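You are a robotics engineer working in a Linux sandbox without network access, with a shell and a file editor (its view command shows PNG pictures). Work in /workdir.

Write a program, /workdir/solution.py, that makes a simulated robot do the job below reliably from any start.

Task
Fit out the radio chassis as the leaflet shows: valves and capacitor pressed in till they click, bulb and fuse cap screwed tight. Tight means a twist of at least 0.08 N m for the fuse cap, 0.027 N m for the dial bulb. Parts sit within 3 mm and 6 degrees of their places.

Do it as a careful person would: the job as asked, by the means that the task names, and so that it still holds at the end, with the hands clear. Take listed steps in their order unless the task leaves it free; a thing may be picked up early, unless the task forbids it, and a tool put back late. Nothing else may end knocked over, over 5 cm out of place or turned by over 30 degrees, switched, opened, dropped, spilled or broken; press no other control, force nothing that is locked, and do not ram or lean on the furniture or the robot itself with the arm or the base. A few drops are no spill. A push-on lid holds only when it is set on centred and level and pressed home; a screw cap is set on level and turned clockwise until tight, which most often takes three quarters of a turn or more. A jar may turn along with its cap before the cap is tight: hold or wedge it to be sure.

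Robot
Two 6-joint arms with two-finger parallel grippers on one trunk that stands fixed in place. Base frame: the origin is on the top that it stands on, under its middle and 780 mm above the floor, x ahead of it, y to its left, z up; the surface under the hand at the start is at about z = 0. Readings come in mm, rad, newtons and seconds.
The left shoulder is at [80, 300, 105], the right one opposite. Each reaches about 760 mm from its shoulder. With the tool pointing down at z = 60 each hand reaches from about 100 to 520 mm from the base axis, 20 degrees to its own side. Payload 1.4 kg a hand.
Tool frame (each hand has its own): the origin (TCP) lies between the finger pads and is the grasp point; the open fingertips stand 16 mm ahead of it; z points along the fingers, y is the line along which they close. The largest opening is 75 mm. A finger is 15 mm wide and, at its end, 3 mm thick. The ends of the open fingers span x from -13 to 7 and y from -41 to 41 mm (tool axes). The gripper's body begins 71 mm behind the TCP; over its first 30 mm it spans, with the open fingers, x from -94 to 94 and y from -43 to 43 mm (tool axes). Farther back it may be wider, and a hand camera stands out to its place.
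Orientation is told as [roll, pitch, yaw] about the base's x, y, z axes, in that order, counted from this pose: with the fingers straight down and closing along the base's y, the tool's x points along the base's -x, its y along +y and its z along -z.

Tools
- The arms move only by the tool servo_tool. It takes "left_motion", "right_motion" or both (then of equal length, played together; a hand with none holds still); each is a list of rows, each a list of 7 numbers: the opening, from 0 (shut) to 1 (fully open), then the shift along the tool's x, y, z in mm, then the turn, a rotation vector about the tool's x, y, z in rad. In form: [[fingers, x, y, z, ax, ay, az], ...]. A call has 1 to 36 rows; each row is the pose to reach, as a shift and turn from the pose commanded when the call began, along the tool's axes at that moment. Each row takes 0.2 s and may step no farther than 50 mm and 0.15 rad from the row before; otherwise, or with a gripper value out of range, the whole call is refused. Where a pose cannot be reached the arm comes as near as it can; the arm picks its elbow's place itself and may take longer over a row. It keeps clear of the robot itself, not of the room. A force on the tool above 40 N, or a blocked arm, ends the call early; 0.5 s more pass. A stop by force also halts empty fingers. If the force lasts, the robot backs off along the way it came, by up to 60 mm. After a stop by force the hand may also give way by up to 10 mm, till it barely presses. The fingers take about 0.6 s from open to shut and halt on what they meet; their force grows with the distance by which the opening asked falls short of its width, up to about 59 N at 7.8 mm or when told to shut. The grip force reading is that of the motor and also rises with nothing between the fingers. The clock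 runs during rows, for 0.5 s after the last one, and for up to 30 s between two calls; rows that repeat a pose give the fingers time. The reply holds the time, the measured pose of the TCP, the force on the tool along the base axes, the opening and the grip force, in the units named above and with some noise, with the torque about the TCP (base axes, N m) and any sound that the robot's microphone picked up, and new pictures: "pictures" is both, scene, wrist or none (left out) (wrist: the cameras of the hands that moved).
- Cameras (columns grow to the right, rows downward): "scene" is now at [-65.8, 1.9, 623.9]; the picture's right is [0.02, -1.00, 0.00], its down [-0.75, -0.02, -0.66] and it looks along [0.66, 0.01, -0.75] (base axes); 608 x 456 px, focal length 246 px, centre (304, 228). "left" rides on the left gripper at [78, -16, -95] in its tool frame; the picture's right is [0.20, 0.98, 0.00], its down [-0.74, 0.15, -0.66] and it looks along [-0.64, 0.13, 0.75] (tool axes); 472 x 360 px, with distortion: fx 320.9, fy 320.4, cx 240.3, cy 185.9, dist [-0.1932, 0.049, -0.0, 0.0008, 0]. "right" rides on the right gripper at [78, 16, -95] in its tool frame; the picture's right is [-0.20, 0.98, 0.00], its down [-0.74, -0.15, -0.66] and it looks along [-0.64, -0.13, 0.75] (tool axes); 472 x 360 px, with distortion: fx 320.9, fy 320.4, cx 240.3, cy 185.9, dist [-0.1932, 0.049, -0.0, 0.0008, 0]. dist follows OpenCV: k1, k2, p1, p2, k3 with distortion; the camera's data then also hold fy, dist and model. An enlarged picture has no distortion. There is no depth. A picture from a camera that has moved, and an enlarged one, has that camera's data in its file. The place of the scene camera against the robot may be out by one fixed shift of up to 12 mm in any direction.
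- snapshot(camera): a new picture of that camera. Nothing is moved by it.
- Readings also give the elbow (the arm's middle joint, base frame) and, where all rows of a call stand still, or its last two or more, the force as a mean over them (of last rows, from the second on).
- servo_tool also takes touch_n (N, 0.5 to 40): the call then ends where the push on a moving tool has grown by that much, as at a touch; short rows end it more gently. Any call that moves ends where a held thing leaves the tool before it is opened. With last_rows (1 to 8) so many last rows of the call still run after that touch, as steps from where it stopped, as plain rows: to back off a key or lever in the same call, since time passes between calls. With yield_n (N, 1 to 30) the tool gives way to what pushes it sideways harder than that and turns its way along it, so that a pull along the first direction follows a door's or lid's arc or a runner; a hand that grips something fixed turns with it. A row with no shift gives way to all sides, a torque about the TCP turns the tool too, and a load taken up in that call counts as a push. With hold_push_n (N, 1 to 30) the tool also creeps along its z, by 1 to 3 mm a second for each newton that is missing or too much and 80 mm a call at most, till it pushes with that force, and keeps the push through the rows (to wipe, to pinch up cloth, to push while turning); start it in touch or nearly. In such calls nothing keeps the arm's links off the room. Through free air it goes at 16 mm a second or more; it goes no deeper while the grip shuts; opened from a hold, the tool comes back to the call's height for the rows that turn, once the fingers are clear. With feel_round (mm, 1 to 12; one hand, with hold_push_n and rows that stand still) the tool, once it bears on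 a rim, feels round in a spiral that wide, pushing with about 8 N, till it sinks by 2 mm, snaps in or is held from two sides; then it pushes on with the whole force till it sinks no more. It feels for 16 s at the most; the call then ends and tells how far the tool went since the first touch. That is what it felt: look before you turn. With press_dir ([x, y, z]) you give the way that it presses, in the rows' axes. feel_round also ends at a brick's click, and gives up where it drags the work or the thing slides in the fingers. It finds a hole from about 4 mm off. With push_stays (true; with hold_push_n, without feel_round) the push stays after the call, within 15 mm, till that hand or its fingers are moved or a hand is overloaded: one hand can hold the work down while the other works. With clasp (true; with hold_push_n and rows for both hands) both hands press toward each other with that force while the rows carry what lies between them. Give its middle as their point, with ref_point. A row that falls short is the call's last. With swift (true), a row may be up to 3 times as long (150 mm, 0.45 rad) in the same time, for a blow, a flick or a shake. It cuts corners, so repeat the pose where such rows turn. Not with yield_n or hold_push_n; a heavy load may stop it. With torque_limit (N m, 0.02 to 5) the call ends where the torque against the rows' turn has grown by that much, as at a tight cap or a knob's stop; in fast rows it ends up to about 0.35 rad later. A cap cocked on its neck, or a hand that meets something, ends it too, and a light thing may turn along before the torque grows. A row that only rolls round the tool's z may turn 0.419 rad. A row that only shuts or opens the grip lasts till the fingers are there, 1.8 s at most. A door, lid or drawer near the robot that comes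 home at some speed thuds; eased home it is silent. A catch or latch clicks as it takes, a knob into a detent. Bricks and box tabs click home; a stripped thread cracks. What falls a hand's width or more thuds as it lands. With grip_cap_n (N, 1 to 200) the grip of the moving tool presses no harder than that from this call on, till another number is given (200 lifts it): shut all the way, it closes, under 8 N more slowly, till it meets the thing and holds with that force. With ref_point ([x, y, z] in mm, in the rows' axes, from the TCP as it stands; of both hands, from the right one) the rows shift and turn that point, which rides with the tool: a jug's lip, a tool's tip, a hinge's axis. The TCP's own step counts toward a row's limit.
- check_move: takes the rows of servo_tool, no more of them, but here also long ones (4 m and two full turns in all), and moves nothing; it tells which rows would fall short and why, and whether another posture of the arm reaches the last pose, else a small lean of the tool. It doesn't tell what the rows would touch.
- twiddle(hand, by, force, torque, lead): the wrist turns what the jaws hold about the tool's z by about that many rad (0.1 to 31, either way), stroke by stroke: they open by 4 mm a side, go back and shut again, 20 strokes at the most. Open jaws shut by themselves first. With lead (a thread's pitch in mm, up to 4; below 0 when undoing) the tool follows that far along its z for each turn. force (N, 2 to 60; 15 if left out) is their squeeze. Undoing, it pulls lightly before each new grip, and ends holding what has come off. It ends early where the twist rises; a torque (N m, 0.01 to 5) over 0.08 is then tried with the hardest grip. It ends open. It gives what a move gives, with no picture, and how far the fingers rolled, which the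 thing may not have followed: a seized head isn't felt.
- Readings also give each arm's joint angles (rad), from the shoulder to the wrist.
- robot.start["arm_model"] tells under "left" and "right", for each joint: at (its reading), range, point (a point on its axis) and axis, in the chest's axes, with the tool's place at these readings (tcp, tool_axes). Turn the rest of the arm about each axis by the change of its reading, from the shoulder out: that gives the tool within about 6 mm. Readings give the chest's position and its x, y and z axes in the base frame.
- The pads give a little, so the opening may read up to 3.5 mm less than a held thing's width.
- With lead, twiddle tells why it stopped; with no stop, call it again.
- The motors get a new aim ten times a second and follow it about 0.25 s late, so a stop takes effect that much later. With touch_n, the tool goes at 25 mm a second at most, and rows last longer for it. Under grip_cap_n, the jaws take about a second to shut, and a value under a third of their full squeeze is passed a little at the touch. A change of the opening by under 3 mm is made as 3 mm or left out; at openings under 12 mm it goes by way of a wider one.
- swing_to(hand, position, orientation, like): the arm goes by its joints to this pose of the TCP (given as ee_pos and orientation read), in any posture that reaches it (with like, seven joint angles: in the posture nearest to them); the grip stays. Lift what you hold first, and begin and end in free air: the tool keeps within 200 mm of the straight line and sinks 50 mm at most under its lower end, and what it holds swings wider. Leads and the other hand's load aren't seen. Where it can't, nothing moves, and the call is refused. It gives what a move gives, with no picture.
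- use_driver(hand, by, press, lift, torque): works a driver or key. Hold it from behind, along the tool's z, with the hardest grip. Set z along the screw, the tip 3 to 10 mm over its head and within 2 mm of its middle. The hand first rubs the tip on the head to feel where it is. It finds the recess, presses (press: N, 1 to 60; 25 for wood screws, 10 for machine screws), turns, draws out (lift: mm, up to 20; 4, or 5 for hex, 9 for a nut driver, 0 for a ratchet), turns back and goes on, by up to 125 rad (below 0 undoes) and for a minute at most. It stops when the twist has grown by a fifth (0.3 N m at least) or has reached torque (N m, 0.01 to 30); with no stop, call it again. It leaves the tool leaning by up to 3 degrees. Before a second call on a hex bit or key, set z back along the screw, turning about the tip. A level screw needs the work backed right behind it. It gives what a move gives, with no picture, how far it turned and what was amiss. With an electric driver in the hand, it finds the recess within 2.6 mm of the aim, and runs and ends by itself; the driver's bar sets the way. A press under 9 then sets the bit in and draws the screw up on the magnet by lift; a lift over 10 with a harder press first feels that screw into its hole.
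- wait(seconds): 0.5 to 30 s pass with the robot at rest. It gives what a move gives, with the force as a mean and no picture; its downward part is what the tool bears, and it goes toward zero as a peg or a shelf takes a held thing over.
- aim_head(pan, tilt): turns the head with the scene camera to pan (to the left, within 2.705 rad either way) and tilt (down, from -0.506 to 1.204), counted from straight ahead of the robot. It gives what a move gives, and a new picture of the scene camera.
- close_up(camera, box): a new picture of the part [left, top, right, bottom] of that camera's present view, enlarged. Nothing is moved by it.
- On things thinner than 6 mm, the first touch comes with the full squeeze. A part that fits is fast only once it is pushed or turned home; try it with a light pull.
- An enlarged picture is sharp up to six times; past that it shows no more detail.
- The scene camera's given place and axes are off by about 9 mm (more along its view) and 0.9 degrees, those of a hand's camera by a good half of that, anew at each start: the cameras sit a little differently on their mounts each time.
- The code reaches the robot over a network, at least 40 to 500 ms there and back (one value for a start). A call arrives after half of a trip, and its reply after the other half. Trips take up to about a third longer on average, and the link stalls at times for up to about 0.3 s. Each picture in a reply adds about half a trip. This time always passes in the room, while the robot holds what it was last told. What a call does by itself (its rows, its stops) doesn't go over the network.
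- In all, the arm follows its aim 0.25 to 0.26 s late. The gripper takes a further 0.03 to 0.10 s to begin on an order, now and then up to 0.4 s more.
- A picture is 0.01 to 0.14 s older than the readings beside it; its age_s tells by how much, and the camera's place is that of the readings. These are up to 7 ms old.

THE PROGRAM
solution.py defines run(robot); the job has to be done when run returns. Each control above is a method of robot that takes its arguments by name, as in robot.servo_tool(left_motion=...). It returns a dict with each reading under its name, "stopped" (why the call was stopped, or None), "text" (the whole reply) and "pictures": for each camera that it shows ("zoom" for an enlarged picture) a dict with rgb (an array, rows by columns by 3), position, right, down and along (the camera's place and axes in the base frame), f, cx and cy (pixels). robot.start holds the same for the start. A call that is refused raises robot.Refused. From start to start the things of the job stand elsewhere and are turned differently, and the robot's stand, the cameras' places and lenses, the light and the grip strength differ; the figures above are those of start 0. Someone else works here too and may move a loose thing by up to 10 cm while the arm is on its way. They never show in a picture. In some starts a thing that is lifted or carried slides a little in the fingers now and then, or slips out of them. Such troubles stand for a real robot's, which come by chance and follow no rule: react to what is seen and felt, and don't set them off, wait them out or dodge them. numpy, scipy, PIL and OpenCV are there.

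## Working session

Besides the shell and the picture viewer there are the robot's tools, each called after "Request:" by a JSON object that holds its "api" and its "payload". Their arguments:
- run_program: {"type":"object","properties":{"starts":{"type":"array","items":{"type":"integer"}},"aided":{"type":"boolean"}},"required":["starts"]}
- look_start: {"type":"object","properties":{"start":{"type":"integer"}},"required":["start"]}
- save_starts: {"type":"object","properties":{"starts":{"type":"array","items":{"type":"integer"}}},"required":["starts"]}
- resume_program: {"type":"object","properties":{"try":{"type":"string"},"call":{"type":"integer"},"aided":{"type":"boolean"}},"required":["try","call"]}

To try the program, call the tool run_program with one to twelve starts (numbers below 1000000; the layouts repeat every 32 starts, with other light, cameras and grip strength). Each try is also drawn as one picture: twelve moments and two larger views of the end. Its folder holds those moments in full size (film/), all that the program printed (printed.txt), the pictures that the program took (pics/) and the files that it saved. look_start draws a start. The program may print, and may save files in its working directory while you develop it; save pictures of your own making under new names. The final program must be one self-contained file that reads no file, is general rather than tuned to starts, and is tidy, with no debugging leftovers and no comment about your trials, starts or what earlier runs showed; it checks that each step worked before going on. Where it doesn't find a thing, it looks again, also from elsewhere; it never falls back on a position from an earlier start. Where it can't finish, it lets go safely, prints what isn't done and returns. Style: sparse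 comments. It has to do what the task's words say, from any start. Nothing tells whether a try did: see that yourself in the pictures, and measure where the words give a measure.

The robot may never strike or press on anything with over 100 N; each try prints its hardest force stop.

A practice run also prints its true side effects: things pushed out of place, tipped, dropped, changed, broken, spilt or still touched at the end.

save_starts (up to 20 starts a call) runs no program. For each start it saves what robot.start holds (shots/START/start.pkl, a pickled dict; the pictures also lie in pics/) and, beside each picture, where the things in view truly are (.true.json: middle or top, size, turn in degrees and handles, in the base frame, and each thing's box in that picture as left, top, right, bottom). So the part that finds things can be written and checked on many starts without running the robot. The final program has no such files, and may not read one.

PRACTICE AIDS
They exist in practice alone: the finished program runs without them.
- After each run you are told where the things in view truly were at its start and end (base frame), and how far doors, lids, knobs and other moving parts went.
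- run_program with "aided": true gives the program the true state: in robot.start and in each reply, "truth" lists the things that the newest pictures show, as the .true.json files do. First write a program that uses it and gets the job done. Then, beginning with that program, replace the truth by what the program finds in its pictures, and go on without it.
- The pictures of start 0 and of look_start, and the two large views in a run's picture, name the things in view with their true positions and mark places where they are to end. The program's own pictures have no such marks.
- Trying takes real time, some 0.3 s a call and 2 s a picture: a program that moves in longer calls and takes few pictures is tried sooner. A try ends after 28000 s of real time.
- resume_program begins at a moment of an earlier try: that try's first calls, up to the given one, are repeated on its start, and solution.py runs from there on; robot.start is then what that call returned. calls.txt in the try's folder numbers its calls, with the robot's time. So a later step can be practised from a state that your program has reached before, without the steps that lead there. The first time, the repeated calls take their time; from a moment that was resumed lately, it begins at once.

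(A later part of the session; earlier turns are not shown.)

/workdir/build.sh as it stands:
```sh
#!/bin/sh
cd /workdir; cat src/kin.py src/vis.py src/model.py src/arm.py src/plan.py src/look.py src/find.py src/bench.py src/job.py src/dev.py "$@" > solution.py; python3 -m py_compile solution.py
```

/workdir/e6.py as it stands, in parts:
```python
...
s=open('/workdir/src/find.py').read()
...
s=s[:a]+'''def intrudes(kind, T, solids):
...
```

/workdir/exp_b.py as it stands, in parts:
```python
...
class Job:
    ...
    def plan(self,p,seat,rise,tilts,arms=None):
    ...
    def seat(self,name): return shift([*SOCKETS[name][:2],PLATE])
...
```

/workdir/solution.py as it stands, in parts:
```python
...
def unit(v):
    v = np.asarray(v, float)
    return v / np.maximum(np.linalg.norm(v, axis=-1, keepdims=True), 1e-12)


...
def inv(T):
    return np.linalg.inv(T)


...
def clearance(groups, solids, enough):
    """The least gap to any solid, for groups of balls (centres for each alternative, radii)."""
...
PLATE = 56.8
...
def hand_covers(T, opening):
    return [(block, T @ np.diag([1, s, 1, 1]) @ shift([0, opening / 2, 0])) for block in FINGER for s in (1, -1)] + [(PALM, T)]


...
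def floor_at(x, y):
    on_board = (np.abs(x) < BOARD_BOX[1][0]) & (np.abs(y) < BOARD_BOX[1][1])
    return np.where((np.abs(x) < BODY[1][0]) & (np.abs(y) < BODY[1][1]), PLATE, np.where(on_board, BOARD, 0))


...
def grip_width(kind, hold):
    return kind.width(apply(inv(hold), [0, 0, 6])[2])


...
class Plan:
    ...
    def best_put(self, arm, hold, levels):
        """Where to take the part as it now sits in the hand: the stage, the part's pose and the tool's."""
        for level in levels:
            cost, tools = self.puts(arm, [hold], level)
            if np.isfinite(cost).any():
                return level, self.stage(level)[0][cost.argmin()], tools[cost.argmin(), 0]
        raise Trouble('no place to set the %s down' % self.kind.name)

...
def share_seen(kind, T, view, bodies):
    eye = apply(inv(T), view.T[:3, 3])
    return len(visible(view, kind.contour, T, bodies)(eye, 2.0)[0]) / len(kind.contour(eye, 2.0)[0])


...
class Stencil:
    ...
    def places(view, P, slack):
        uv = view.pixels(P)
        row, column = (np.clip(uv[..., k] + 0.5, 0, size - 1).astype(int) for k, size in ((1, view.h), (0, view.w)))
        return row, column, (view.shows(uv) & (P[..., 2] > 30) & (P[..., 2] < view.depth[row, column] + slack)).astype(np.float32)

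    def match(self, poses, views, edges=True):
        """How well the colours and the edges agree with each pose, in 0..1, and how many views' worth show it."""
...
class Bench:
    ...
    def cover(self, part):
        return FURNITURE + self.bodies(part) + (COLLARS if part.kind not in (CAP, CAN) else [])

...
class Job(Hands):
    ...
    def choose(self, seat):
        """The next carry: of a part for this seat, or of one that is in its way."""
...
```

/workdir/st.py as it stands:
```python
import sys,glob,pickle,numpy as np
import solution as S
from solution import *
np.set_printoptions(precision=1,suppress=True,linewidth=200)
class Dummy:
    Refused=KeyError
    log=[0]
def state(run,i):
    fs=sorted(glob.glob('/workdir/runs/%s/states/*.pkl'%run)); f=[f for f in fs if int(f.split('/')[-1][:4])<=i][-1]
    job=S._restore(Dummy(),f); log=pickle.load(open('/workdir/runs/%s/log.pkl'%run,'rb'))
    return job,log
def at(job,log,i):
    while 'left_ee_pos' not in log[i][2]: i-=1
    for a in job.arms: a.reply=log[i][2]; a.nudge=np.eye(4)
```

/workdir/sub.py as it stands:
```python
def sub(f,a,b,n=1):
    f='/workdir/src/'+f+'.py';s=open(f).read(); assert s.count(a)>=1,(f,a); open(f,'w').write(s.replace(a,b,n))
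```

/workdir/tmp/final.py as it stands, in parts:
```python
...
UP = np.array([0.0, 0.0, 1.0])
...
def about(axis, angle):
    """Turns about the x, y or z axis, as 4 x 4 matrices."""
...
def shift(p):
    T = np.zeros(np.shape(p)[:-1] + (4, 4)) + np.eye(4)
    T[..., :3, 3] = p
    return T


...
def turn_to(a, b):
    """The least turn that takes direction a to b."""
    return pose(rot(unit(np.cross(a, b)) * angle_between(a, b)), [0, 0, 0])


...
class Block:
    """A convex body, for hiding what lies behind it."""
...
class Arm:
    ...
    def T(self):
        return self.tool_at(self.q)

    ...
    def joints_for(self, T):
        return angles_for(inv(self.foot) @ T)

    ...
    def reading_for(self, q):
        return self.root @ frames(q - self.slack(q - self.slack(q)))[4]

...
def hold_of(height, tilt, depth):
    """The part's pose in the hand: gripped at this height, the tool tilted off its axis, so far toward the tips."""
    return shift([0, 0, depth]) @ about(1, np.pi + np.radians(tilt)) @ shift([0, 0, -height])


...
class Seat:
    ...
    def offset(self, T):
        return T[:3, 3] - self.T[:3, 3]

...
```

```bash
cd /workdir; cp solution.py tmp/sol_025.py; cp -r src src_v10; cat > e10.py <<'EOF'
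from sub import sub
sub('plan','''def reach_costs(arm, kind,''','''def sight_cost(arm, tools, targets, solids):
    """What it costs that something stands between the hand's camera and the target."""
    way = unit((tools @ arm.lens)[:, :3, 3] - targets)
    line = targets[:, None] + np.arange(30, 100, 12)[:, None] * way[:, None]
    return 0.5 * np.minimum(6 - clearance([(line, np.zeros(6))], solids, 6), 12)


def reach_costs(arm, kind,''')
sub('plan','''    return cost.min(2), np.take_along''','''    ok = np.isfinite(cost)
    if ok.any() and floor_at(*places[0][:2, 3]) == PLATE:
        cost[ok] += sight_cost(arm, tools[ok], (np.array(places) @ kind.middle)[np.nonzero(ok)[0], :3, 3], solids)
    return cost.min(2), np.take_along''')
sub('job','''        tool = view.T @ inv(arm.lens)
        for stray, least''','''        tool = view.T @ inv(arm.lens)
        if share_seen(kind, tool @ arm.hold, view, self.cover(part)) < 0.08:
            self.note('hidden in hand', kind.name)
            return True
        for stray, least''')
EOF
./py e10.py; ./build.sh; cat > t23.py <<'EOF'
from st import *
import re
orig=S.sight_cost
class V: pass
for run in sys.argv[1:]:
  for l in open('runs/%s/notes.txt'%run):
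    m=re.match(r'(\d+) move (.*) (left|right) level 0 .* for (.*)',l)
    if not m: continue
    i=int(m.group(1)); job,log=state(run,i); at(job,log,i); seat=[s for s in job.seats if s.kind.name==m.group(2) and s.name==m.group(4)][0]; out=[]
    for f in (lambda *a:0, orig):
        S.sight_cost=f; plan,move=job.choose(seat); arm=move.arm
        if move.level: out.append('level %d'%move.level); continue
        lv,goal,put=plan.best_put(arm,move.hold,[0]); v=V(); v.T=put@arm.lens; v.covers=hand_covers(put,grip_width(seat.kind,move.hold))
        out.append('%s cost %.1f share %.2f'%(arm.hand,move.cost,share_seen(seat.kind,put@move.hold,v,job.cover(plan.part))))
    print(run,i,seat.kind.name,' -> '.join(out),flush=True)
EOF
(./py t23.py 022_start35 024_start99 > tmp/a.txt 2>&1 & ./py t23.py 025_start96 > tmp/b.txt 2>&1 & wait); cat tmp/a.txt tmp/b.txt
```

```text
022_start35 119 bulb right cost 0.3 share 0.54 -> right cost 0.3 share 0.54
022_start35 218 fuse right cost 2.8 share 0.27 -> right cost 2.8 share 0.27
022_start35 249 fuse cap right cost 0.4 share 0.81 -> right cost 0.4 share 0.81
022_start35 351 large valve left cost 0.1 share 0.89 -> left cost 0.1 share 0.89
022_start35 415 capacitor left cost 0.8 share 0.04 -> right cost 1.4 share 0.76
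022_start35 466 red valve right cost 0.3 share 0.77 -> right cost 0.3 share 0.77
022_start35 532 small valve left cost 0.1 share 0.78 -> left cost 0.1 share 0.78
022_start35 598 small valve left cost 0.1 share 0.78 -> left cost 0.1 share 0.78
022_start35 665 small valve right cost 0.1 share 0.78 -> right cost 0.1 share 0.78
022_start35 702 screening can left cost 0.3 share 0.94 -> left cost 0.3 share 0.94
022_start35 734 screening can left cost 0.3 share 0.94 -> left cost 0.3 share 0.94
022_start35 766 screening can right cost 0.3 share 0.94 -> right cost 0.3 share 0.94
022_start35 807 copper coil right cost 0.7 share 0.36 -> right cost 0.9 share 0.68
022_start35 840 silver coil left cost 0.7 share 0.40 -> left cost 0.9 share 0.67
024_start99 102 bulb right cost 0.9 share 0.54 -> right cost 0.9 share 0.54
024_start99 205 fuse right cost 2.7 share 0.27 -> right cost 2.7 share 0.27
024_start99 236 fuse cap right cost 0.4 share 0.79 -> right cost 0.4 share 0.79
024_start99 333 large valve left cost 0.1 share 0.89 -> left cost 0.1 share 0.89
024_start99 397 capacitor left cost 0.8 share 0.08 -> right cost 1.4 share 0.76
024_start99 480 capacitor left cost 0.8 share 0.08 -> right cost 1.4 share 0.76
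024_start99 531 red valve right cost 0.4 share 0.77 -> right cost 0.4 share 0.77
024_start99 599 small valve left cost 0.1 share 0.78 -> left cost 0.1 share 0.78
024_start99 664 small valve left cost 0.1 share 0.78 -> left cost 0.1 share 0.78
024_start99 730 small valve right cost 0.1 share 0.78 -> right cost 0.1 share 0.78
024_start99 765 screening can left cost 0.3 share 0.94 -> left cost 0.3 share 0.94
024_start99 797 screening can left cost 0.4 share 0.94 -> left cost 0.4 share 0.94
024_start99 830 screening can right cost 0.4 share 0.93 -> right cost 0.4 share 0.93
024_start99 862 copper coil right cost 0.6 share 0.35 -> right cost 0.9 share 0.64
024_start99 895 silver coil left cost 0.7 share 0.40 -> left cost 0.9 share 0.67
025_start96 131 bulb right cost 0.3 share 0.55 -> right cost 0.3 share 0.55
025_start96 233 fuse right cost 4.4 share 0.27 -> right cost 4.4 share 0.27
025_start96 260 fuse right cost 4.3 share 0.27 -> right cost 4.3 share 0.27
025_start96 274 fuse cap right cost 0.4 share 0.81 -> right cost 0.4 share 0.81
025_start96 376 large valve left cost 0.1 share 0.89 -> left cost 0.1 share 0.89
025_start96 404 large valve left cost 0.1 share 0.89 -> left cost 0.1 share 0.89
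025_start96 438 capacitor left cost 0.6 share 0.70 -> right cost 1.0 share 0.75
025_start96 467 capacitor left cost 1.2 share 0.01 -> right cost 1.2 share 0.75
025_start96 519 capacitor left cost 1.3 share 0.01 -> right cost 1.3 share 0.75
025_start96 588 capacitor left cost 0.7 share 0.71 -> right cost 1.0 share 0.75
025_start96 621 red valve right cost 0.3 share 0.77 -> right cost 0.3 share 0.77
025_start96 649 red valve right cost 0.3 share 0.77 -> right cost 0.3 share 0.77
025_start96 682 small valve left cost 0.1 share 0.79 -> left cost 0.1 share 0.79
025_start96 711 small valve left cost 0.1 share 0.79 -> left cost 0.1 share 0.79
025_start96 761 small valve right cost 0.1 share 0.80 -> right cost 0.1 share 0.80
025_start96 796 small valve left cost 0.1 share 0.79 -> left cost 0.1 share 0.79
025_start96 848 small valve left cost 0.1 share 0.79 -> left cost 0.1 share 0.79
025_start96 877 small valve right cost 0.2 share 0.80 -> right cost 0.2 share 0.80
025_start96 897 screening can left cost 0.3 share 0.94 -> left cost 0.3 share 0.94
025_start96 925 screening can left cost 1.0 share 0.94 -> left cost 1.0 share 0.94
025_start96 942 screening can right cost 0.7 share 0.94 -> right cost 0.7 share 0.94
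025_start96 970 screening can left cost 0.9 share 0.94 -> left cost 0.9 share 0.94
025_start96 1017 screening can right cost 0.3 share 0.93 -> right cost 0.3 share 0.93
025_start96 1056 screening can right cost 0.9 share 0.93 -> right cost 0.9 share 0.93
025_start96 1073 copper coil right cost 0.6 share 0.33 -> right cost 0.8 share 0.61
025_start96 1108 copper coil left cost 0.8 share 0.41 -> right cost 1.5 share 0.61
025_start96 1145 silver coil left cost 0.5 share 0.40 -> left cost 0.7 share 0.67
025_start96 1173 silver coil left cost 0.8 share 0.40 -> left cost 1.7 share 0.67
```

```bash
cd /workdir; cat > e11.py <<'EOF'
from sub import sub
sub('job','''        for self.clutter[0].give in (0, 6, 12):
''','''        for give in (0, 6, 12):
            self.clutter[0].give = give
''')
sub('find',"        self.heights = taken.sum(2) * self.STEP\n","        self.heights = taken.sum(2) * self.STEP  # DEV\n")
sub('vis',"        self.colours = self.depth = None\n","        self.colours = self.bare = self.depth = self.motors = self.tool = None\n")
EOF
./py e11.py; ./py final.py tmp/final.py; awk 'length>135{print FILENAME":"FNR": "$0}' tmp/final.py; grep -n "#" tmp/final.py
```

```text
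unused in contour {'eye'}
2119 lines; longest 150 ; over 140: 3
tmp/final.py:539: FINGER = [Block([[-5, 0, 15], [6.5, 0, 17], [7.6, 2.6, 16.5], [-5, 2.6, 15], [8, 0.5, -11], [8, 7.4, -11], [-28, 1, -11], [-28, 6, -11]]),
tmp/final.py:636:         self.lo, self.hi = np.maximum(ends.min(0), [-1.9, -0.9, 0.45, -9, -1.35, -9]), np.minimum(ends.max(0), [1.9, 9, 2.8, 9, 1.35, 9])
tmp/final.py:835:         return [float(v) for v in unit((inv(self.read) @ self.reading_for(self.joints_for(shift(8 * unit(direction)) @ self.T)))[:3, 3])]
tmp/final.py:1016:                 np.array([0.4 * list(heights).index(h) + 0.15 * (d - 6) + (0.04 * abs(t - 18) if abs(t) < 45 else 0) for h, t, d in chosen]))
tmp/final.py:1077:         heights = kind.grips + ([kind.length / 2] if abs(T[2, 2]) < 0.8 and kind.width(kind.length / 2) > 2 * kind.radius - 0.5 else [])
tmp/final.py:1288:         P, tangent = np.moveaxis(self.contours[index] @ np.swapaxes(T[:, :3, :3] @ about(2, turn)[:, :3, :3].astype(np.float32), 1, 2)[:, None], 1, 0)
tmp/final.py:1470:         taken[..., :6] = np.where((floor_at(*xy.T) > 0).reshape(shape[0], -1, 1), taken[..., 2:7].all(2, keepdims=True), taken[..., :6])
tmp/final.py:1599:         tools = np.vstack([shift(spot + way) @ turn_to(UP, -way) @ about(2, np.arange(24) * np.pi / 12) @ sight for way in offset + steps])
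tmp/final.py:2065:                 tools = seat.at(seat.offset(part.T)[2] + 0.5) @ about(2, -np.radians(np.arange(0, 360, 5))) @ inv(hold_of(kind.grips[0], tilt, 6))
24:# ---------------------------------------------------------------- geometry
163:# ---------------------------------------------------------------- pictures
383:# ---------------------------------------------------------------- the kit, in the chassis frame (mm)
387:# x, y, outer radius, inner radius, height
449:# ranges of brightness, warmth and redness against the board
534:# ---------------------------------------------------------------- the hand, in the tool frame
566:# the wrist and its motor, in the frame of the wrist's yaw joint
581:# ---------------------------------------------------------------- the arms
586:# shift and turn of the foot, joint offsets, give per N m, shift and turn of the camera
864:# ---------------------------------------------------------------- planning
1099:# ---------------------------------------------------------------- fitting what is known to pictures
1187:# ---------------------------------------------------------------- finding the parts
1277:            # upright sides mirror the table
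1469:        # what is low on the board is shadow
1482:# ---------------------------------------------------------------- the robot at its table
1484:# x, y, z, azimuth, lean and roll of the left tool for looks at the chassis
1488:# spots of the table's left half, each with the side from which the hand's camera looks at it
1657:# ---------------------------------------------------------------- the job
1663:# the foot's height when set on the thread and when tight, and the squeeze and twist to screw with
1666:# how a part may sit in the fingers, and how it may slide there, in the tool's axes
1668:# how a part may stand in its socket, and how it may be off when sunk too little or when knocked
```

```bash
cd /workdir && ls && cat build.sh && cat final.py && wc -l src/*.py
```

```text
__pycache__
build.sh
cal2.py
cal3.py
cal_chassis.py
cal_coil.py
cal_dome.py
cal_dome2.py
cal_dome3.py
cal_fing.py
cal_fing2.py
cal_fing3.py
cal_parts.py
cal_parts2.py
chs.py
data.py
dump.py
e1.py
e10.py
e11.py
e2.py
e3.py
e4.py
e5.py
e6.py
e7.py
e8.py
e9.py
exp1.py
exp10.py
exp11.py
exp12.py
exp2.py
exp3.py
exp4.py
exp5.py
exp6.py
exp7.py
exp8.py
exp9.py
exp_b.py
exp_base.py
f.sh
final.py
layouts.py
lib.py
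lib_old.py
mont.py
n.sh
pics
py
recs.py
runs
shots
show_parts.py
solution.py
src
src_old
src_v10
src_v2
src_v3
src_v4
src_v5
src_v6
src_v7
src_v8
src_v9
st.py
start0
sub.py
sv.py
t1.py
t10.py
t11.py
t12.py
t12b.py
t13.py
t14.py
t15.py
t16.py
t17.py
t18.py
t19.py
t2.py
t20.py
t21.py
t22.py
t23.py
t3.py
t4.py
t5.py
t6.py
t7.py
t8.py
t9.py
t_chassis.py
t_col.py
t_find.py
t_gt.py
t_land.py
t_plan.py
t_survey.py
tmp
tools.py
v.py
#!/bin/sh
cd /workdir; cat src/kin.py src/vis.py src/model.py src/arm.py src/plan.py src/look.py src/find.py src/bench.py src/job.py src/dev.py "$@" > solution.py; python3 -m py_compile solution.py
import ast, re, sys, collections
text=''.join(open('/workdir/src/%s.py'%n).read() for n in 'kin vis model arm plan look find bench job main'.split())
text='\n'.join(l for l in text.split('\n') if not l.strip().startswith('self.note(') and '# DEV' not in l)
text=re.sub(r'\n+(# -----)',r'\n\n\n\1',text); text=re.sub(r'(# -----.*\n)\n*(def |class )',r'\1\n\2',text)
open(sys.argv[1],'w').write(text)
tree=ast.parse(text)
loads=collections.Counter(n.id for n in ast.walk(tree) if isinstance(n,ast.Name) and isinstance(n.ctx,ast.Load))
attrs=collections.Counter(n.attr for n in ast.walk(tree) if isinstance(n,ast.Attribute) and isinstance(n.ctx,ast.Load))
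for n in ast.walk(tree):
    if isinstance(n,(ast.FunctionDef,ast.ClassDef)) and not loads[n.name] and not attrs[n.name] and n.name not in('__init__','run'): print('unused def',n.name)
    if isinstance(n,ast.Attribute) and isinstance(n.ctx,ast.Store) and not attrs[n.attr]: print('unused attr',n.attr)
    if isinstance(n,ast.FunctionDef):
        ld={m.id for m in ast.walk(n) if isinstance(m,ast.Name) and isinstance(m.ctx,ast.Load)}
        st={m.id for m in ast.walk(n) if isinstance(m,ast.Name) and isinstance(m.ctx,ast.Store)}|{a.arg for a in n.args.args}
        if st-ld-{'_','self'}: print('unused in',n.name,st-ld-{'_','self'})
for n in tree.body:
    if isinstance(n,ast.Assign):
        for m in ast.walk(n):
            if isinstance(m,ast.Name) and isinstance(m.ctx,ast.Store) and not loads[m.id] and m.id!='_': print('unused global',m.id)
print(len(text.split('\n')),'lines; longest',max(map(len,text.split('\n'))),'; over 140:',sum(len(l)>140 for l in text.split('\n')))
   283 src/arm.py
   179 src/bench.py
    95 src/dev.py
   297 src/find.py
   470 src/job.py
   161 src/kin.py
    88 src/look.py
    15 src/main.py
   197 src/model.py
   235 src/plan.py
   219 src/vis.py
  2239 total
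```

```bash
cd /workdir && awk 'length>135 {print FILENAME": "FNR": "length": "$0}' src/*.py
```

```text
src/arm.py: 58: 137:         self.lo, self.hi = np.maximum(ends.min(0), [-1.9, -0.9, 0.45, -9, -1.35, -9]), np.minimum(ends.max(0), [1.9, 9, 2.8, 9, 1.35, 9])
src/arm.py: 257: 137:         return [float(v) for v in unit((inv(self.read) @ self.reading_for(self.joints_for(shift(8 * unit(direction)) @ self.T)))[:3, 3])]
src/bench.py: 121: 139:         tools = np.vstack([shift(spot + way) @ turn_to(UP, -way) @ about(2, np.arange(24) * np.pi / 12) @ sight for way in offset + steps])
src/bench.py: 163: 275:         self.note('survey', len(self.parts), '; '.join('%s %.2f %s %s' % (p.kind.name, getattr(p, 'merit', 9), p.middle.round(), p.T[:3, 2].round(1)) for p in self.loose()), keep=dict(parts=[(p.kind.name, p.T, p.socket) for p in self.parts], heights=self.clutter[0].heights))
src/dev.py: 26: 295:     if arm: text += ' | F %s M %s o %.1f g %.0f %s %s' % (arm.reading('contact_force'), arm.reading('torque'), arm.opening, arm.reading('gripper_force'), (arm.reply['stopped'] or '').split('; the commanded')[0][:120], ' '.join(l for l in arm.reply['text'].splitlines() if l.startswith('heard')))
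src/dev.py: 31: 162:         self.robot.extra.append((n, words[0], dict(view=v.T, kind=kind.name, T=T, tool=getattr(v, 'tool', None), parts=[(p.kind.name, p.T) for p in self.parts])))
src/dev.py: 37: 164:     if not hasattr(self, '_cy') and self.robot.start.get('truth'): self._cy = [o['centre'][1] for o in self.robot.start['truth'] if o['name'] == 'radio chassis'][0]
src/dev.py: 41: 138:             if not hasattr(self, '_cy'): self._cy = [o['centre'][1] for o in self.robot.start['truth'] if o['name'] == 'radio chassis'][0]
src/dev.py: 44: 210:             return 'true ' + ' '.join('%s %s %s' % ((np.array(o['centre']) - c).round(1), o['yaw'], o.get('tilt')) for o in t if TRUE_NAMES.get(o['name']) is seat.kind and np.hypot(*(o['centre'] - c)[:2]) < 30)
src/dev.py: 58: 139:     st = dict(parts=[dict(vars(p), kind=p.kind.name) for p in parts], clutter=[vars(c) for c in job.clutter], cy=getattr(job, '_cy', None),
src/dev.py: 60: 174:               arms=[dict({k: v for k, v in vars(a).items() if k != 'robot'}, load=parts.index(a.load) if a.load else None, reply=job.robot._slim(a.reply)) for a in job.arms])
src/dev.py: 66: 140:     import gzip; st = _pk.load(gzip.open(path, 'rb')); job = Job.__new__(Job); vars(job).update(st['job']); job.robot = robot; job.lost = []
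src/dev.py: 69: 160:     job.parts = [make(Part, {'home': bool(d['socket']), 'ends_known': not TRUE_NAMES[d['kind']].spot, **d, 'kind': TRUE_NAMES[d['kind']]}) for d in st['parts']]
src/dev.py: 71: 162:     job.arms = [make(Arm, dict({'barred': [], 'clicked': False, **d}, robot=robot, load=None if d['load'] is None else job.parts[d['load']])) for d in st['arms']]
src/dev.py: 86: 139:         start = _os.getcwd().split('start')[-1].split('_')[0]; plan = dict(l.split(':') for l in open('/workdir/tmp/steps').read().split())
src/dev.py: 91: 176:         job.note('END', 't %.0f real %.0f cpu %.0f' % (max(a.reply['time_s'] for a in job.arms), _tm.time() - t0, _tm.process_time()), 'MB', _rs.getrusage(0).ru_maxrss // 1024)
src/find.py: 104: 150:         P, tangent = np.moveaxis(self.contours[index] @ np.swapaxes(T[:, :3, :3] @ about(2, turn)[:, :3, :3].astype(np.float32), 1, 2)[:, None], 1, 0)
src/find.py: 287: 136:         taken[..., :6] = np.where((floor_at(*xy.T) > 0).reshape(shape[0], -1, 1), taken[..., 2:7].all(2, keepdims=True), taken[..., :6])
src/job.py: 63: 193:         self.note('confirm', kind.name, fit.score, fit.count, 'moved', ((fit.T - before) @ kind.middle)[:3, 3], np.degrees(angle_between(fit.T[:3, 2], before[:3, 2])), draw=(view, kind, fit.T))
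src/job.py: 122: 200:             self.note('hold', fit.score, fit.count, 'slid', (inv(tool) @ fit.T - arm.hold)[:3, 3], np.degrees(angle_between(fit.T[:3, 2], (tool @ arm.hold)[:3, 2])), arm=arm, draw=(view, kind, fit.T))
src/job.py: 259: 177:                 self.note('inspect', part.kind.name, part.socket, fit.score, fit.count, ((fit.T - part.T) @ part.kind.middle)[:3, 3], angle_between(fit.T[:3, 2], part.T[:3, 2]))
src/job.py: 295: 187:         self.note('move', part.kind.name, arm.hand, 'level', move.level, 'cost %.1f tilt %.0f' % (move.cost, np.degrees(np.arctan2(-move.hold[0, 2], -move.hold[2, 2]))), 'for', seat.name)
src/job.py: 431: 146:                 tools = seat.at(seat.offset(part.T)[2] + 0.5) @ about(2, -np.radians(np.arange(0, 360, 5))) @ inv(hold_of(kind.grips[0], tilt, 6))
src/model.py: 158: 138: FINGER = [Block([[-5, 0, 15], [6.5, 0, 17], [7.6, 2.6, 16.5], [-5, 2.6, 15], [8, 0.5, -11], [8, 7.4, -11], [-28, 1, -11], [-28, 6, -11]]),
src/plan.py: 155: 141:                 np.array([0.4 * list(heights).index(h) + 0.15 * (d - 6) + (0.04 * abs(t - 18) if abs(t) < 45 else 0) for h, t, d in chosen]))
src/plan.py: 216: 136:         heights = kind.grips + ([kind.length / 2] if abs(T[2, 2]) < 0.8 and kind.width(kind.length / 2) > 2 * kind.radius - 0.5 else [])
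```

```bash
cd /workdir && cat sub.py && sed -n 95,112p src/find.py && echo ---- && sed -n 422,440p src/job.py && echo ---- && sed -n 146,158p src/plan.py && sed -n 212,220p src/plan.py && echo ---- && sed -n 55,60p src/arm.py && sed -n 253,259p src/arm.py && sed -n 116,124p src/bench.py && sed -n 284,290p src/find.py && sed -n 156,162p src/model.py
```

```text
def sub(f,a,b,n=1):
    f='/workdir/src/'+f+'.py';s=open(f).read(); assert s.count(a)>=1,(f,a); open(f,'w').write(s.replace(a,b,n))
        inside = view.colours[row, column, colour]
        row, column, clear = self.places(view, axis + (kind.radius * (1 + 0.3 * kind.square) + 4) * across, kind.radius)
        sums = [((inside - 0.7 * clear * view.colours[row, column, colour]) * weight).mean(1) / 255, weight.mean(1)]
        if not edges:
            return sums + [0 * rise, 0 * rise]
        index, turn = np.clip(np.degrees(rise) / 10 + 9, 0, 17).astype(int), bearing
        if kind.square:
            turn = np.round(bearing / (np.pi / 2)) * np.pi / 2
            index = 6 * index + np.clip(np.degrees(bearing - turn) / 15 + 3, 0, 5).astype(int)
        P, tangent = np.moveaxis(self.contours[index] @ np.swapaxes(T[:, :3, :3] @ about(2, turn)[:, :3, :3].astype(np.float32), 1, 2)[:, None], 1, 0)
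        P = P + T[:, None, :3, 3]
        d = tangent[..., :2] * P[..., 2:] - P[..., :2] * tangent[..., 2:]
        k = np.round(np.arctan2(d[..., 0], -d[..., 1]) * 12 / np.pi).astype(int) % 12
        row, column, weight = self.places(view, P, 4)
        return sums + [(view.oriented(2)[row, column, k] * weight).mean(1) / 255, weight.mean(1)]

    @staticmethod
    def places(view, P, slack):
----
            self.forget(part)
            raise Trouble('the %s did not stay in its socket' % kind.name)
        part.T = fit.T

    def sweep(self, part, seat):
        """The arm and the tool's poses, 5 degrees apart and clockwise, for the best stroke."""
        kind, best, left = part.kind, (np.inf,), seat.offset(part.T)[2] - seat.home
        for arm in self.arms:
            for tilt in (0, 10, 20, 30):
                tools = seat.at(seat.offset(part.T)[2] + 0.5) @ about(2, -np.radians(np.arange(0, 360, 5))) @ inv(hold_of(kind.grips[0], tilt, 6))
                cost = cost_of(arm, [(shift(-depth * UP) @ tools, 2 * kind.radius + 9) for depth in (0, left)], self.solids(part))
                for count in (25, 19, 13, 9):
                    windows = (np.arange(72)[:, None] + np.arange(count)) % 72
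                    worst = cost[windows].max(1) + 60 / count + 0.02 * tilt
                    if worst.min() < best[0]:
                        best = (worst.min(), arm, tools[windows[worst.argmin()]])
        if np.isinf(best[0]):
            raise Trouble('there is no room to turn the %s' % kind.name)
        return best[1:]
----

    def __init__(self, arms, part, seat, solids):
        self.arms, self.part, self.kind, self.seat, self.solids = arms, part, part.kind, seat, solids
        self.stages = {}

    def holds(self, tilts, heights, depths):
        """Holds with their drawbacks."""
        chosen = [(h, t, d) for t in tilts for h in heights for d in depths]
        return (np.array([hold_of(*c) for c in chosen]),
                np.array([0.4 * list(heights).index(h) + 0.15 * (d - 6) + (0.04 * abs(t - 18) if abs(t) < 45 else 0) for h, t, d in chosen]))

    def spots(self, room, count):
        xy = [(x, y) for x in np.arange(-270, -139, 32) for y in np.arange(-330, 331, 33)]
    def first_move(self, enough):
        """The best first carry; one that leads farther from the seat than `enough` only if there is no other."""
        kind, best, T = self.kind, None, self.part.T
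        tilts = np.r_[-125, -110, -100:-75:10, -70, -62, -55, -48, -40:45:10, 48, 55, 62, 70, 80:105:10, 110, 125]
        heights = kind.grips + ([kind.length / 2] if abs(T[2, 2]) < 0.8 and kind.width(kind.length / 2) > 2 * kind.radius - 0.5 else [])
        depths = [6] if abs(T[2, 2]) > 0.8 and kind.length > 40 else [6, 9, 11.5, 13]
        holds, drawbacks = self.holds(tilts, heights, depths)
        each = len(heights) * len(depths)
        picks = [[a[0] for a in reach_costs(arm, kind, [T], holds, self.solids)] for arm in self.arms]
----
        chest = pose(np.array(start['chest axes']).T, start['chest position'])
        self.root = chest @ shift([*model['point'][0][:2], model['point'][1][2]])
        ends = (np.array(model['range'])[JOINTS].T - [0, 0, 0, 0, np.pi / 2, 0]) * [-side, 1, 1, 1, -side, -side]
        self.lo, self.hi = np.maximum(ends.min(0), [-1.9, -0.9, 0.45, -9, -1.35, -9]), np.minimum(ends.max(0), [1.9, 9, 2.8, 9, 1.35, 9])
        self.reply = start
        self.grip, self.clicked, self.barred = 1.0, False, []
        self.trace(T, [pose(R, point) @ shift(-point) @ T for R in turns], hold_push_n=force, press_dir=self.row_axis(-UP))

    def row_axis(self, direction):
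        """A true direction, in the axes that the rows are told in."""
        return [float(v) for v in unit((inv(self.read) @ self.reading_for(self.joints_for(shift(8 * unit(direction)) @ self.T)))[:3, 3])]

    def gaps(self, q, opening, solids, held=None, enough=12.0, floors=()):

    def vantage(self, arm, spot, offset):
        """The tool's pose that has the spot in plain view, from as near as may be to that offset."""
        steps = np.array([[x, y, z] for x in (-120, -60, 0, 60) for y in (-60, 0, 60) for z in (-50, 0, 50)])
        sight = turn_to([0, -0.27, 1], UP) @ inv(arm.lens)
        tools = np.vstack([shift(spot + way) @ turn_to(UP, -way) @ about(2, np.arange(24) * np.pi / 12) @ sight for way in offset + steps])
        cost = cost_of(arm, [(tools, FULL)], self.solids() + [box_solid([-900, -900, 0], [900, 900, 135])])
        cost += np.repeat(np.linalg.norm(steps, axis=1) / 30, 24) + 0.4 * np.abs(arm.joints_for(tools) - arm.q).sum(1)
        return tools[cost.argmin()] if np.isfinite(cost.min()) else None
                foreign[..., k] += votes(view, strange, self.LO[2] + k * self.STEP)
        taken = (foreign > 1) & (foreign > 4 * free)
        # what is low on the board is shadow
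        taken[..., :6] = np.where((floor_at(*xy.T) > 0).reshape(shape[0], -1, 1), taken[..., 2:7].all(2, keepdims=True), taken[..., :6])
        taken &= (np.linalg.norm(xy[:, None] - feet, axis=2).min(1) > 120).reshape(shape[0], -1, 1)
        taken = ndimage.binary_opening(np.logical_and.accumulate(taken, 2), np.ones((2, 2, 1)))
        self.heights = taken.sum(2) * self.STEP  # DEV
TIP = 16.8
FINGER_OUTLINE = np.array([[-39, 1.4, -23.5], [-5, -0.2, 14.9], [6.5, 0.3, 17], [7.65, 2.6, 16.5], [8, 7.4, -11], [8.1, 23.8, -50.5]])
FINGER = [Block([[-5, 0, 15], [6.5, 0, 17], [7.6, 2.6, 16.5], [-5, 2.6, 15], [8, 0.5, -11], [8, 7.4, -11], [-28, 1, -11], [-28, 6, -11]]),
          Block([[8, 0.5, -11], [8, 7.4, -11], [-28, 1, -11], [-28, 6, -11], [9, 2, -60], [9, 25, -60], [8.1, 24, -50],
                 [-80, 2, -60], [-80, 25, -60]])]
PALM = Block(corners([-94, -45, -101], [12, 45, -60]))
```

```bash
cd /workdir && cat > e12.py <<'EOF'
from sub import sub
sub('find', """        P, tangent = np.moveaxis(self.contours[index] @ np.swapaxes(T[:, :3, :3] @ about(2, turn)[:, :3, :3].astype(np.float32), 1, 2)[:, None], 1, 0)
""", """        R = T[:, :3, :3] @ about(2, turn)[:, :3, :3].astype(np.float32)
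        P, tangent = np.moveaxis(self.contours[index] @ np.swapaxes(R, 1, 2)[:, None], 1, 0)
""")
sub('job', """        kind, best, left = part.kind, (np.inf,), seat.offset(part.T)[2] - seat.home
        for arm in self.arms:
            for tilt in (0, 10, 20, 30):
                tools = seat.at(seat.offset(part.T)[2] + 0.5) @ about(2, -np.radians(np.arange(0, 360, 5))) @ inv(hold_of(kind.grips[0], tilt, 6))
""", """        kind, best, left = part.kind, (np.inf,), seat.offset(part.T)[2] - seat.home
        turned = seat.at(seat.offset(part.T)[2] + 0.5) @ about(2, -np.radians(np.arange(0, 360, 5)))
        for arm in self.arms:
            for tilt in (0, 10, 20, 30):
                tools = turned @ inv(hold_of(kind.grips[0], tilt, 6))
""")
sub('plan', """        return (np.array([hold_of(*c) for c in chosen]),
                np.array([0.4 * list(heights).index(h) + 0.15 * (d - 6) + (0.04 * abs(t - 18) if abs(t) < 45 else 0) for h, t, d in chosen]))
""", """        drawbacks = [0.4 * list(heights).index(h) + 0.15 * (d - 6) + (0.04 * abs(t - 18) if abs(t) < 45 else 0) for h, t, d in chosen]
        return np.array([hold_of(*c) for c in chosen]), np.array(drawbacks)
""")
sub('arm', """        self.lo, self.hi = np.maximum(ends.min(0), [-1.9, -0.9, 0.45, -9, -1.35, -9]), np.minimum(ends.max(0), [1.9, 9, 2.8, 9, 1.35, 9])
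""", """        self.lo = np.maximum(ends.min(0), [-1.9, -0.9, 0.45, -9, -1.35, -9])
        self.hi = np.minimum(ends.max(0), [1.9, 9, 2.8, 9, 1.35, 9])
""")
sub('arm', """        return [float(v) for v in unit((inv(self.read) @ self.reading_for(self.joints_for(shift(8 * unit(direction)) @ self.T)))[:3, 3])]
""", """        ahead = self.reading_for(self.joints_for(shift(8 * unit(direction)) @ self.T))
        return [float(v) for v in unit((inv(self.read) @ ahead)[:3, 3])]
""")
sub('bench', """        tools = np.vstack([shift(spot + way) @ turn_to(UP, -way) @ about(2, np.arange(24) * np.pi / 12) @ sight for way in offset + steps])
""", """        rolls = about(2, np.arange(24) * np.pi / 12)
        tools = np.vstack([shift(spot + way) @ turn_to(UP, -way) @ rolls @ sight for way in offset + steps])
""")
sub('model', """FINGER = [Block([[-5, 0, 15], [6.5, 0, 17], [7.6, 2.6, 16.5], [-5, 2.6, 15], [8, 0.5, -11], [8, 7.4, -11], [-28, 1, -11], [-28, 6, -11]]),
""", """FINGER = [Block([[-5, 0, 15], [6.5, 0, 17], [7.6, 2.6, 16.5], [-5, 2.6, 15], [8, 0.5, -11], [8, 7.4, -11],
                 [-28, 1, -11], [-28, 6, -11]]),
""")
EOF
./py e12.py && ./build.sh && ./py final.py tmp/final_try.py && cat tmp/steps; sed -n 78,95p src/dev.py
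```

```text
unused in contour {'eye'}
2125 lines; longest 136 ; over 140: 0
def run(robot):
    robot = Spy(robot); t0 = _tm.time(); resume = open('/workdir/tmp/resume').read().split(); Job.t0 = t0
    try:
        if resume:
            job = _restore(robot, '/workdir/runs/' + resume[0])
            if EXPERIMENT: return EXPERIMENT(job, *resume[1:])
        else:
            job = Job(robot); job.set_up()
        start = _os.getcwd().split('start')[-1].split('_')[0]; plan = dict(l.split(':') for l in open('/workdir/tmp/steps').read().split())
        if start in plan: job.seats = [job.seats[int(k)] for k in plan[start].split(',')]
        try: job.fit_out()
        except (Trouble, _Enough) as e: job.note('FAILED', e); print('FAILED', e)
        job.stand_down()
        job.note('END', 't %.0f real %.0f cpu %.0f' % (max(a.reply['time_s'] for a in job.arms), _tm.time() - t0, _tm.process_time()), 'MB', _rs.getrusage(0).ru_maxrss // 1024)
        for seat in job.undone(): print('not done', seat.kind.name, seat.name)
    except SystemExit: pass
    except Exception: open('notes.txt', 'a').write(_tb.format_exc()); print(_tb.format_exc()[-600:])
    finally: robot.save()
```

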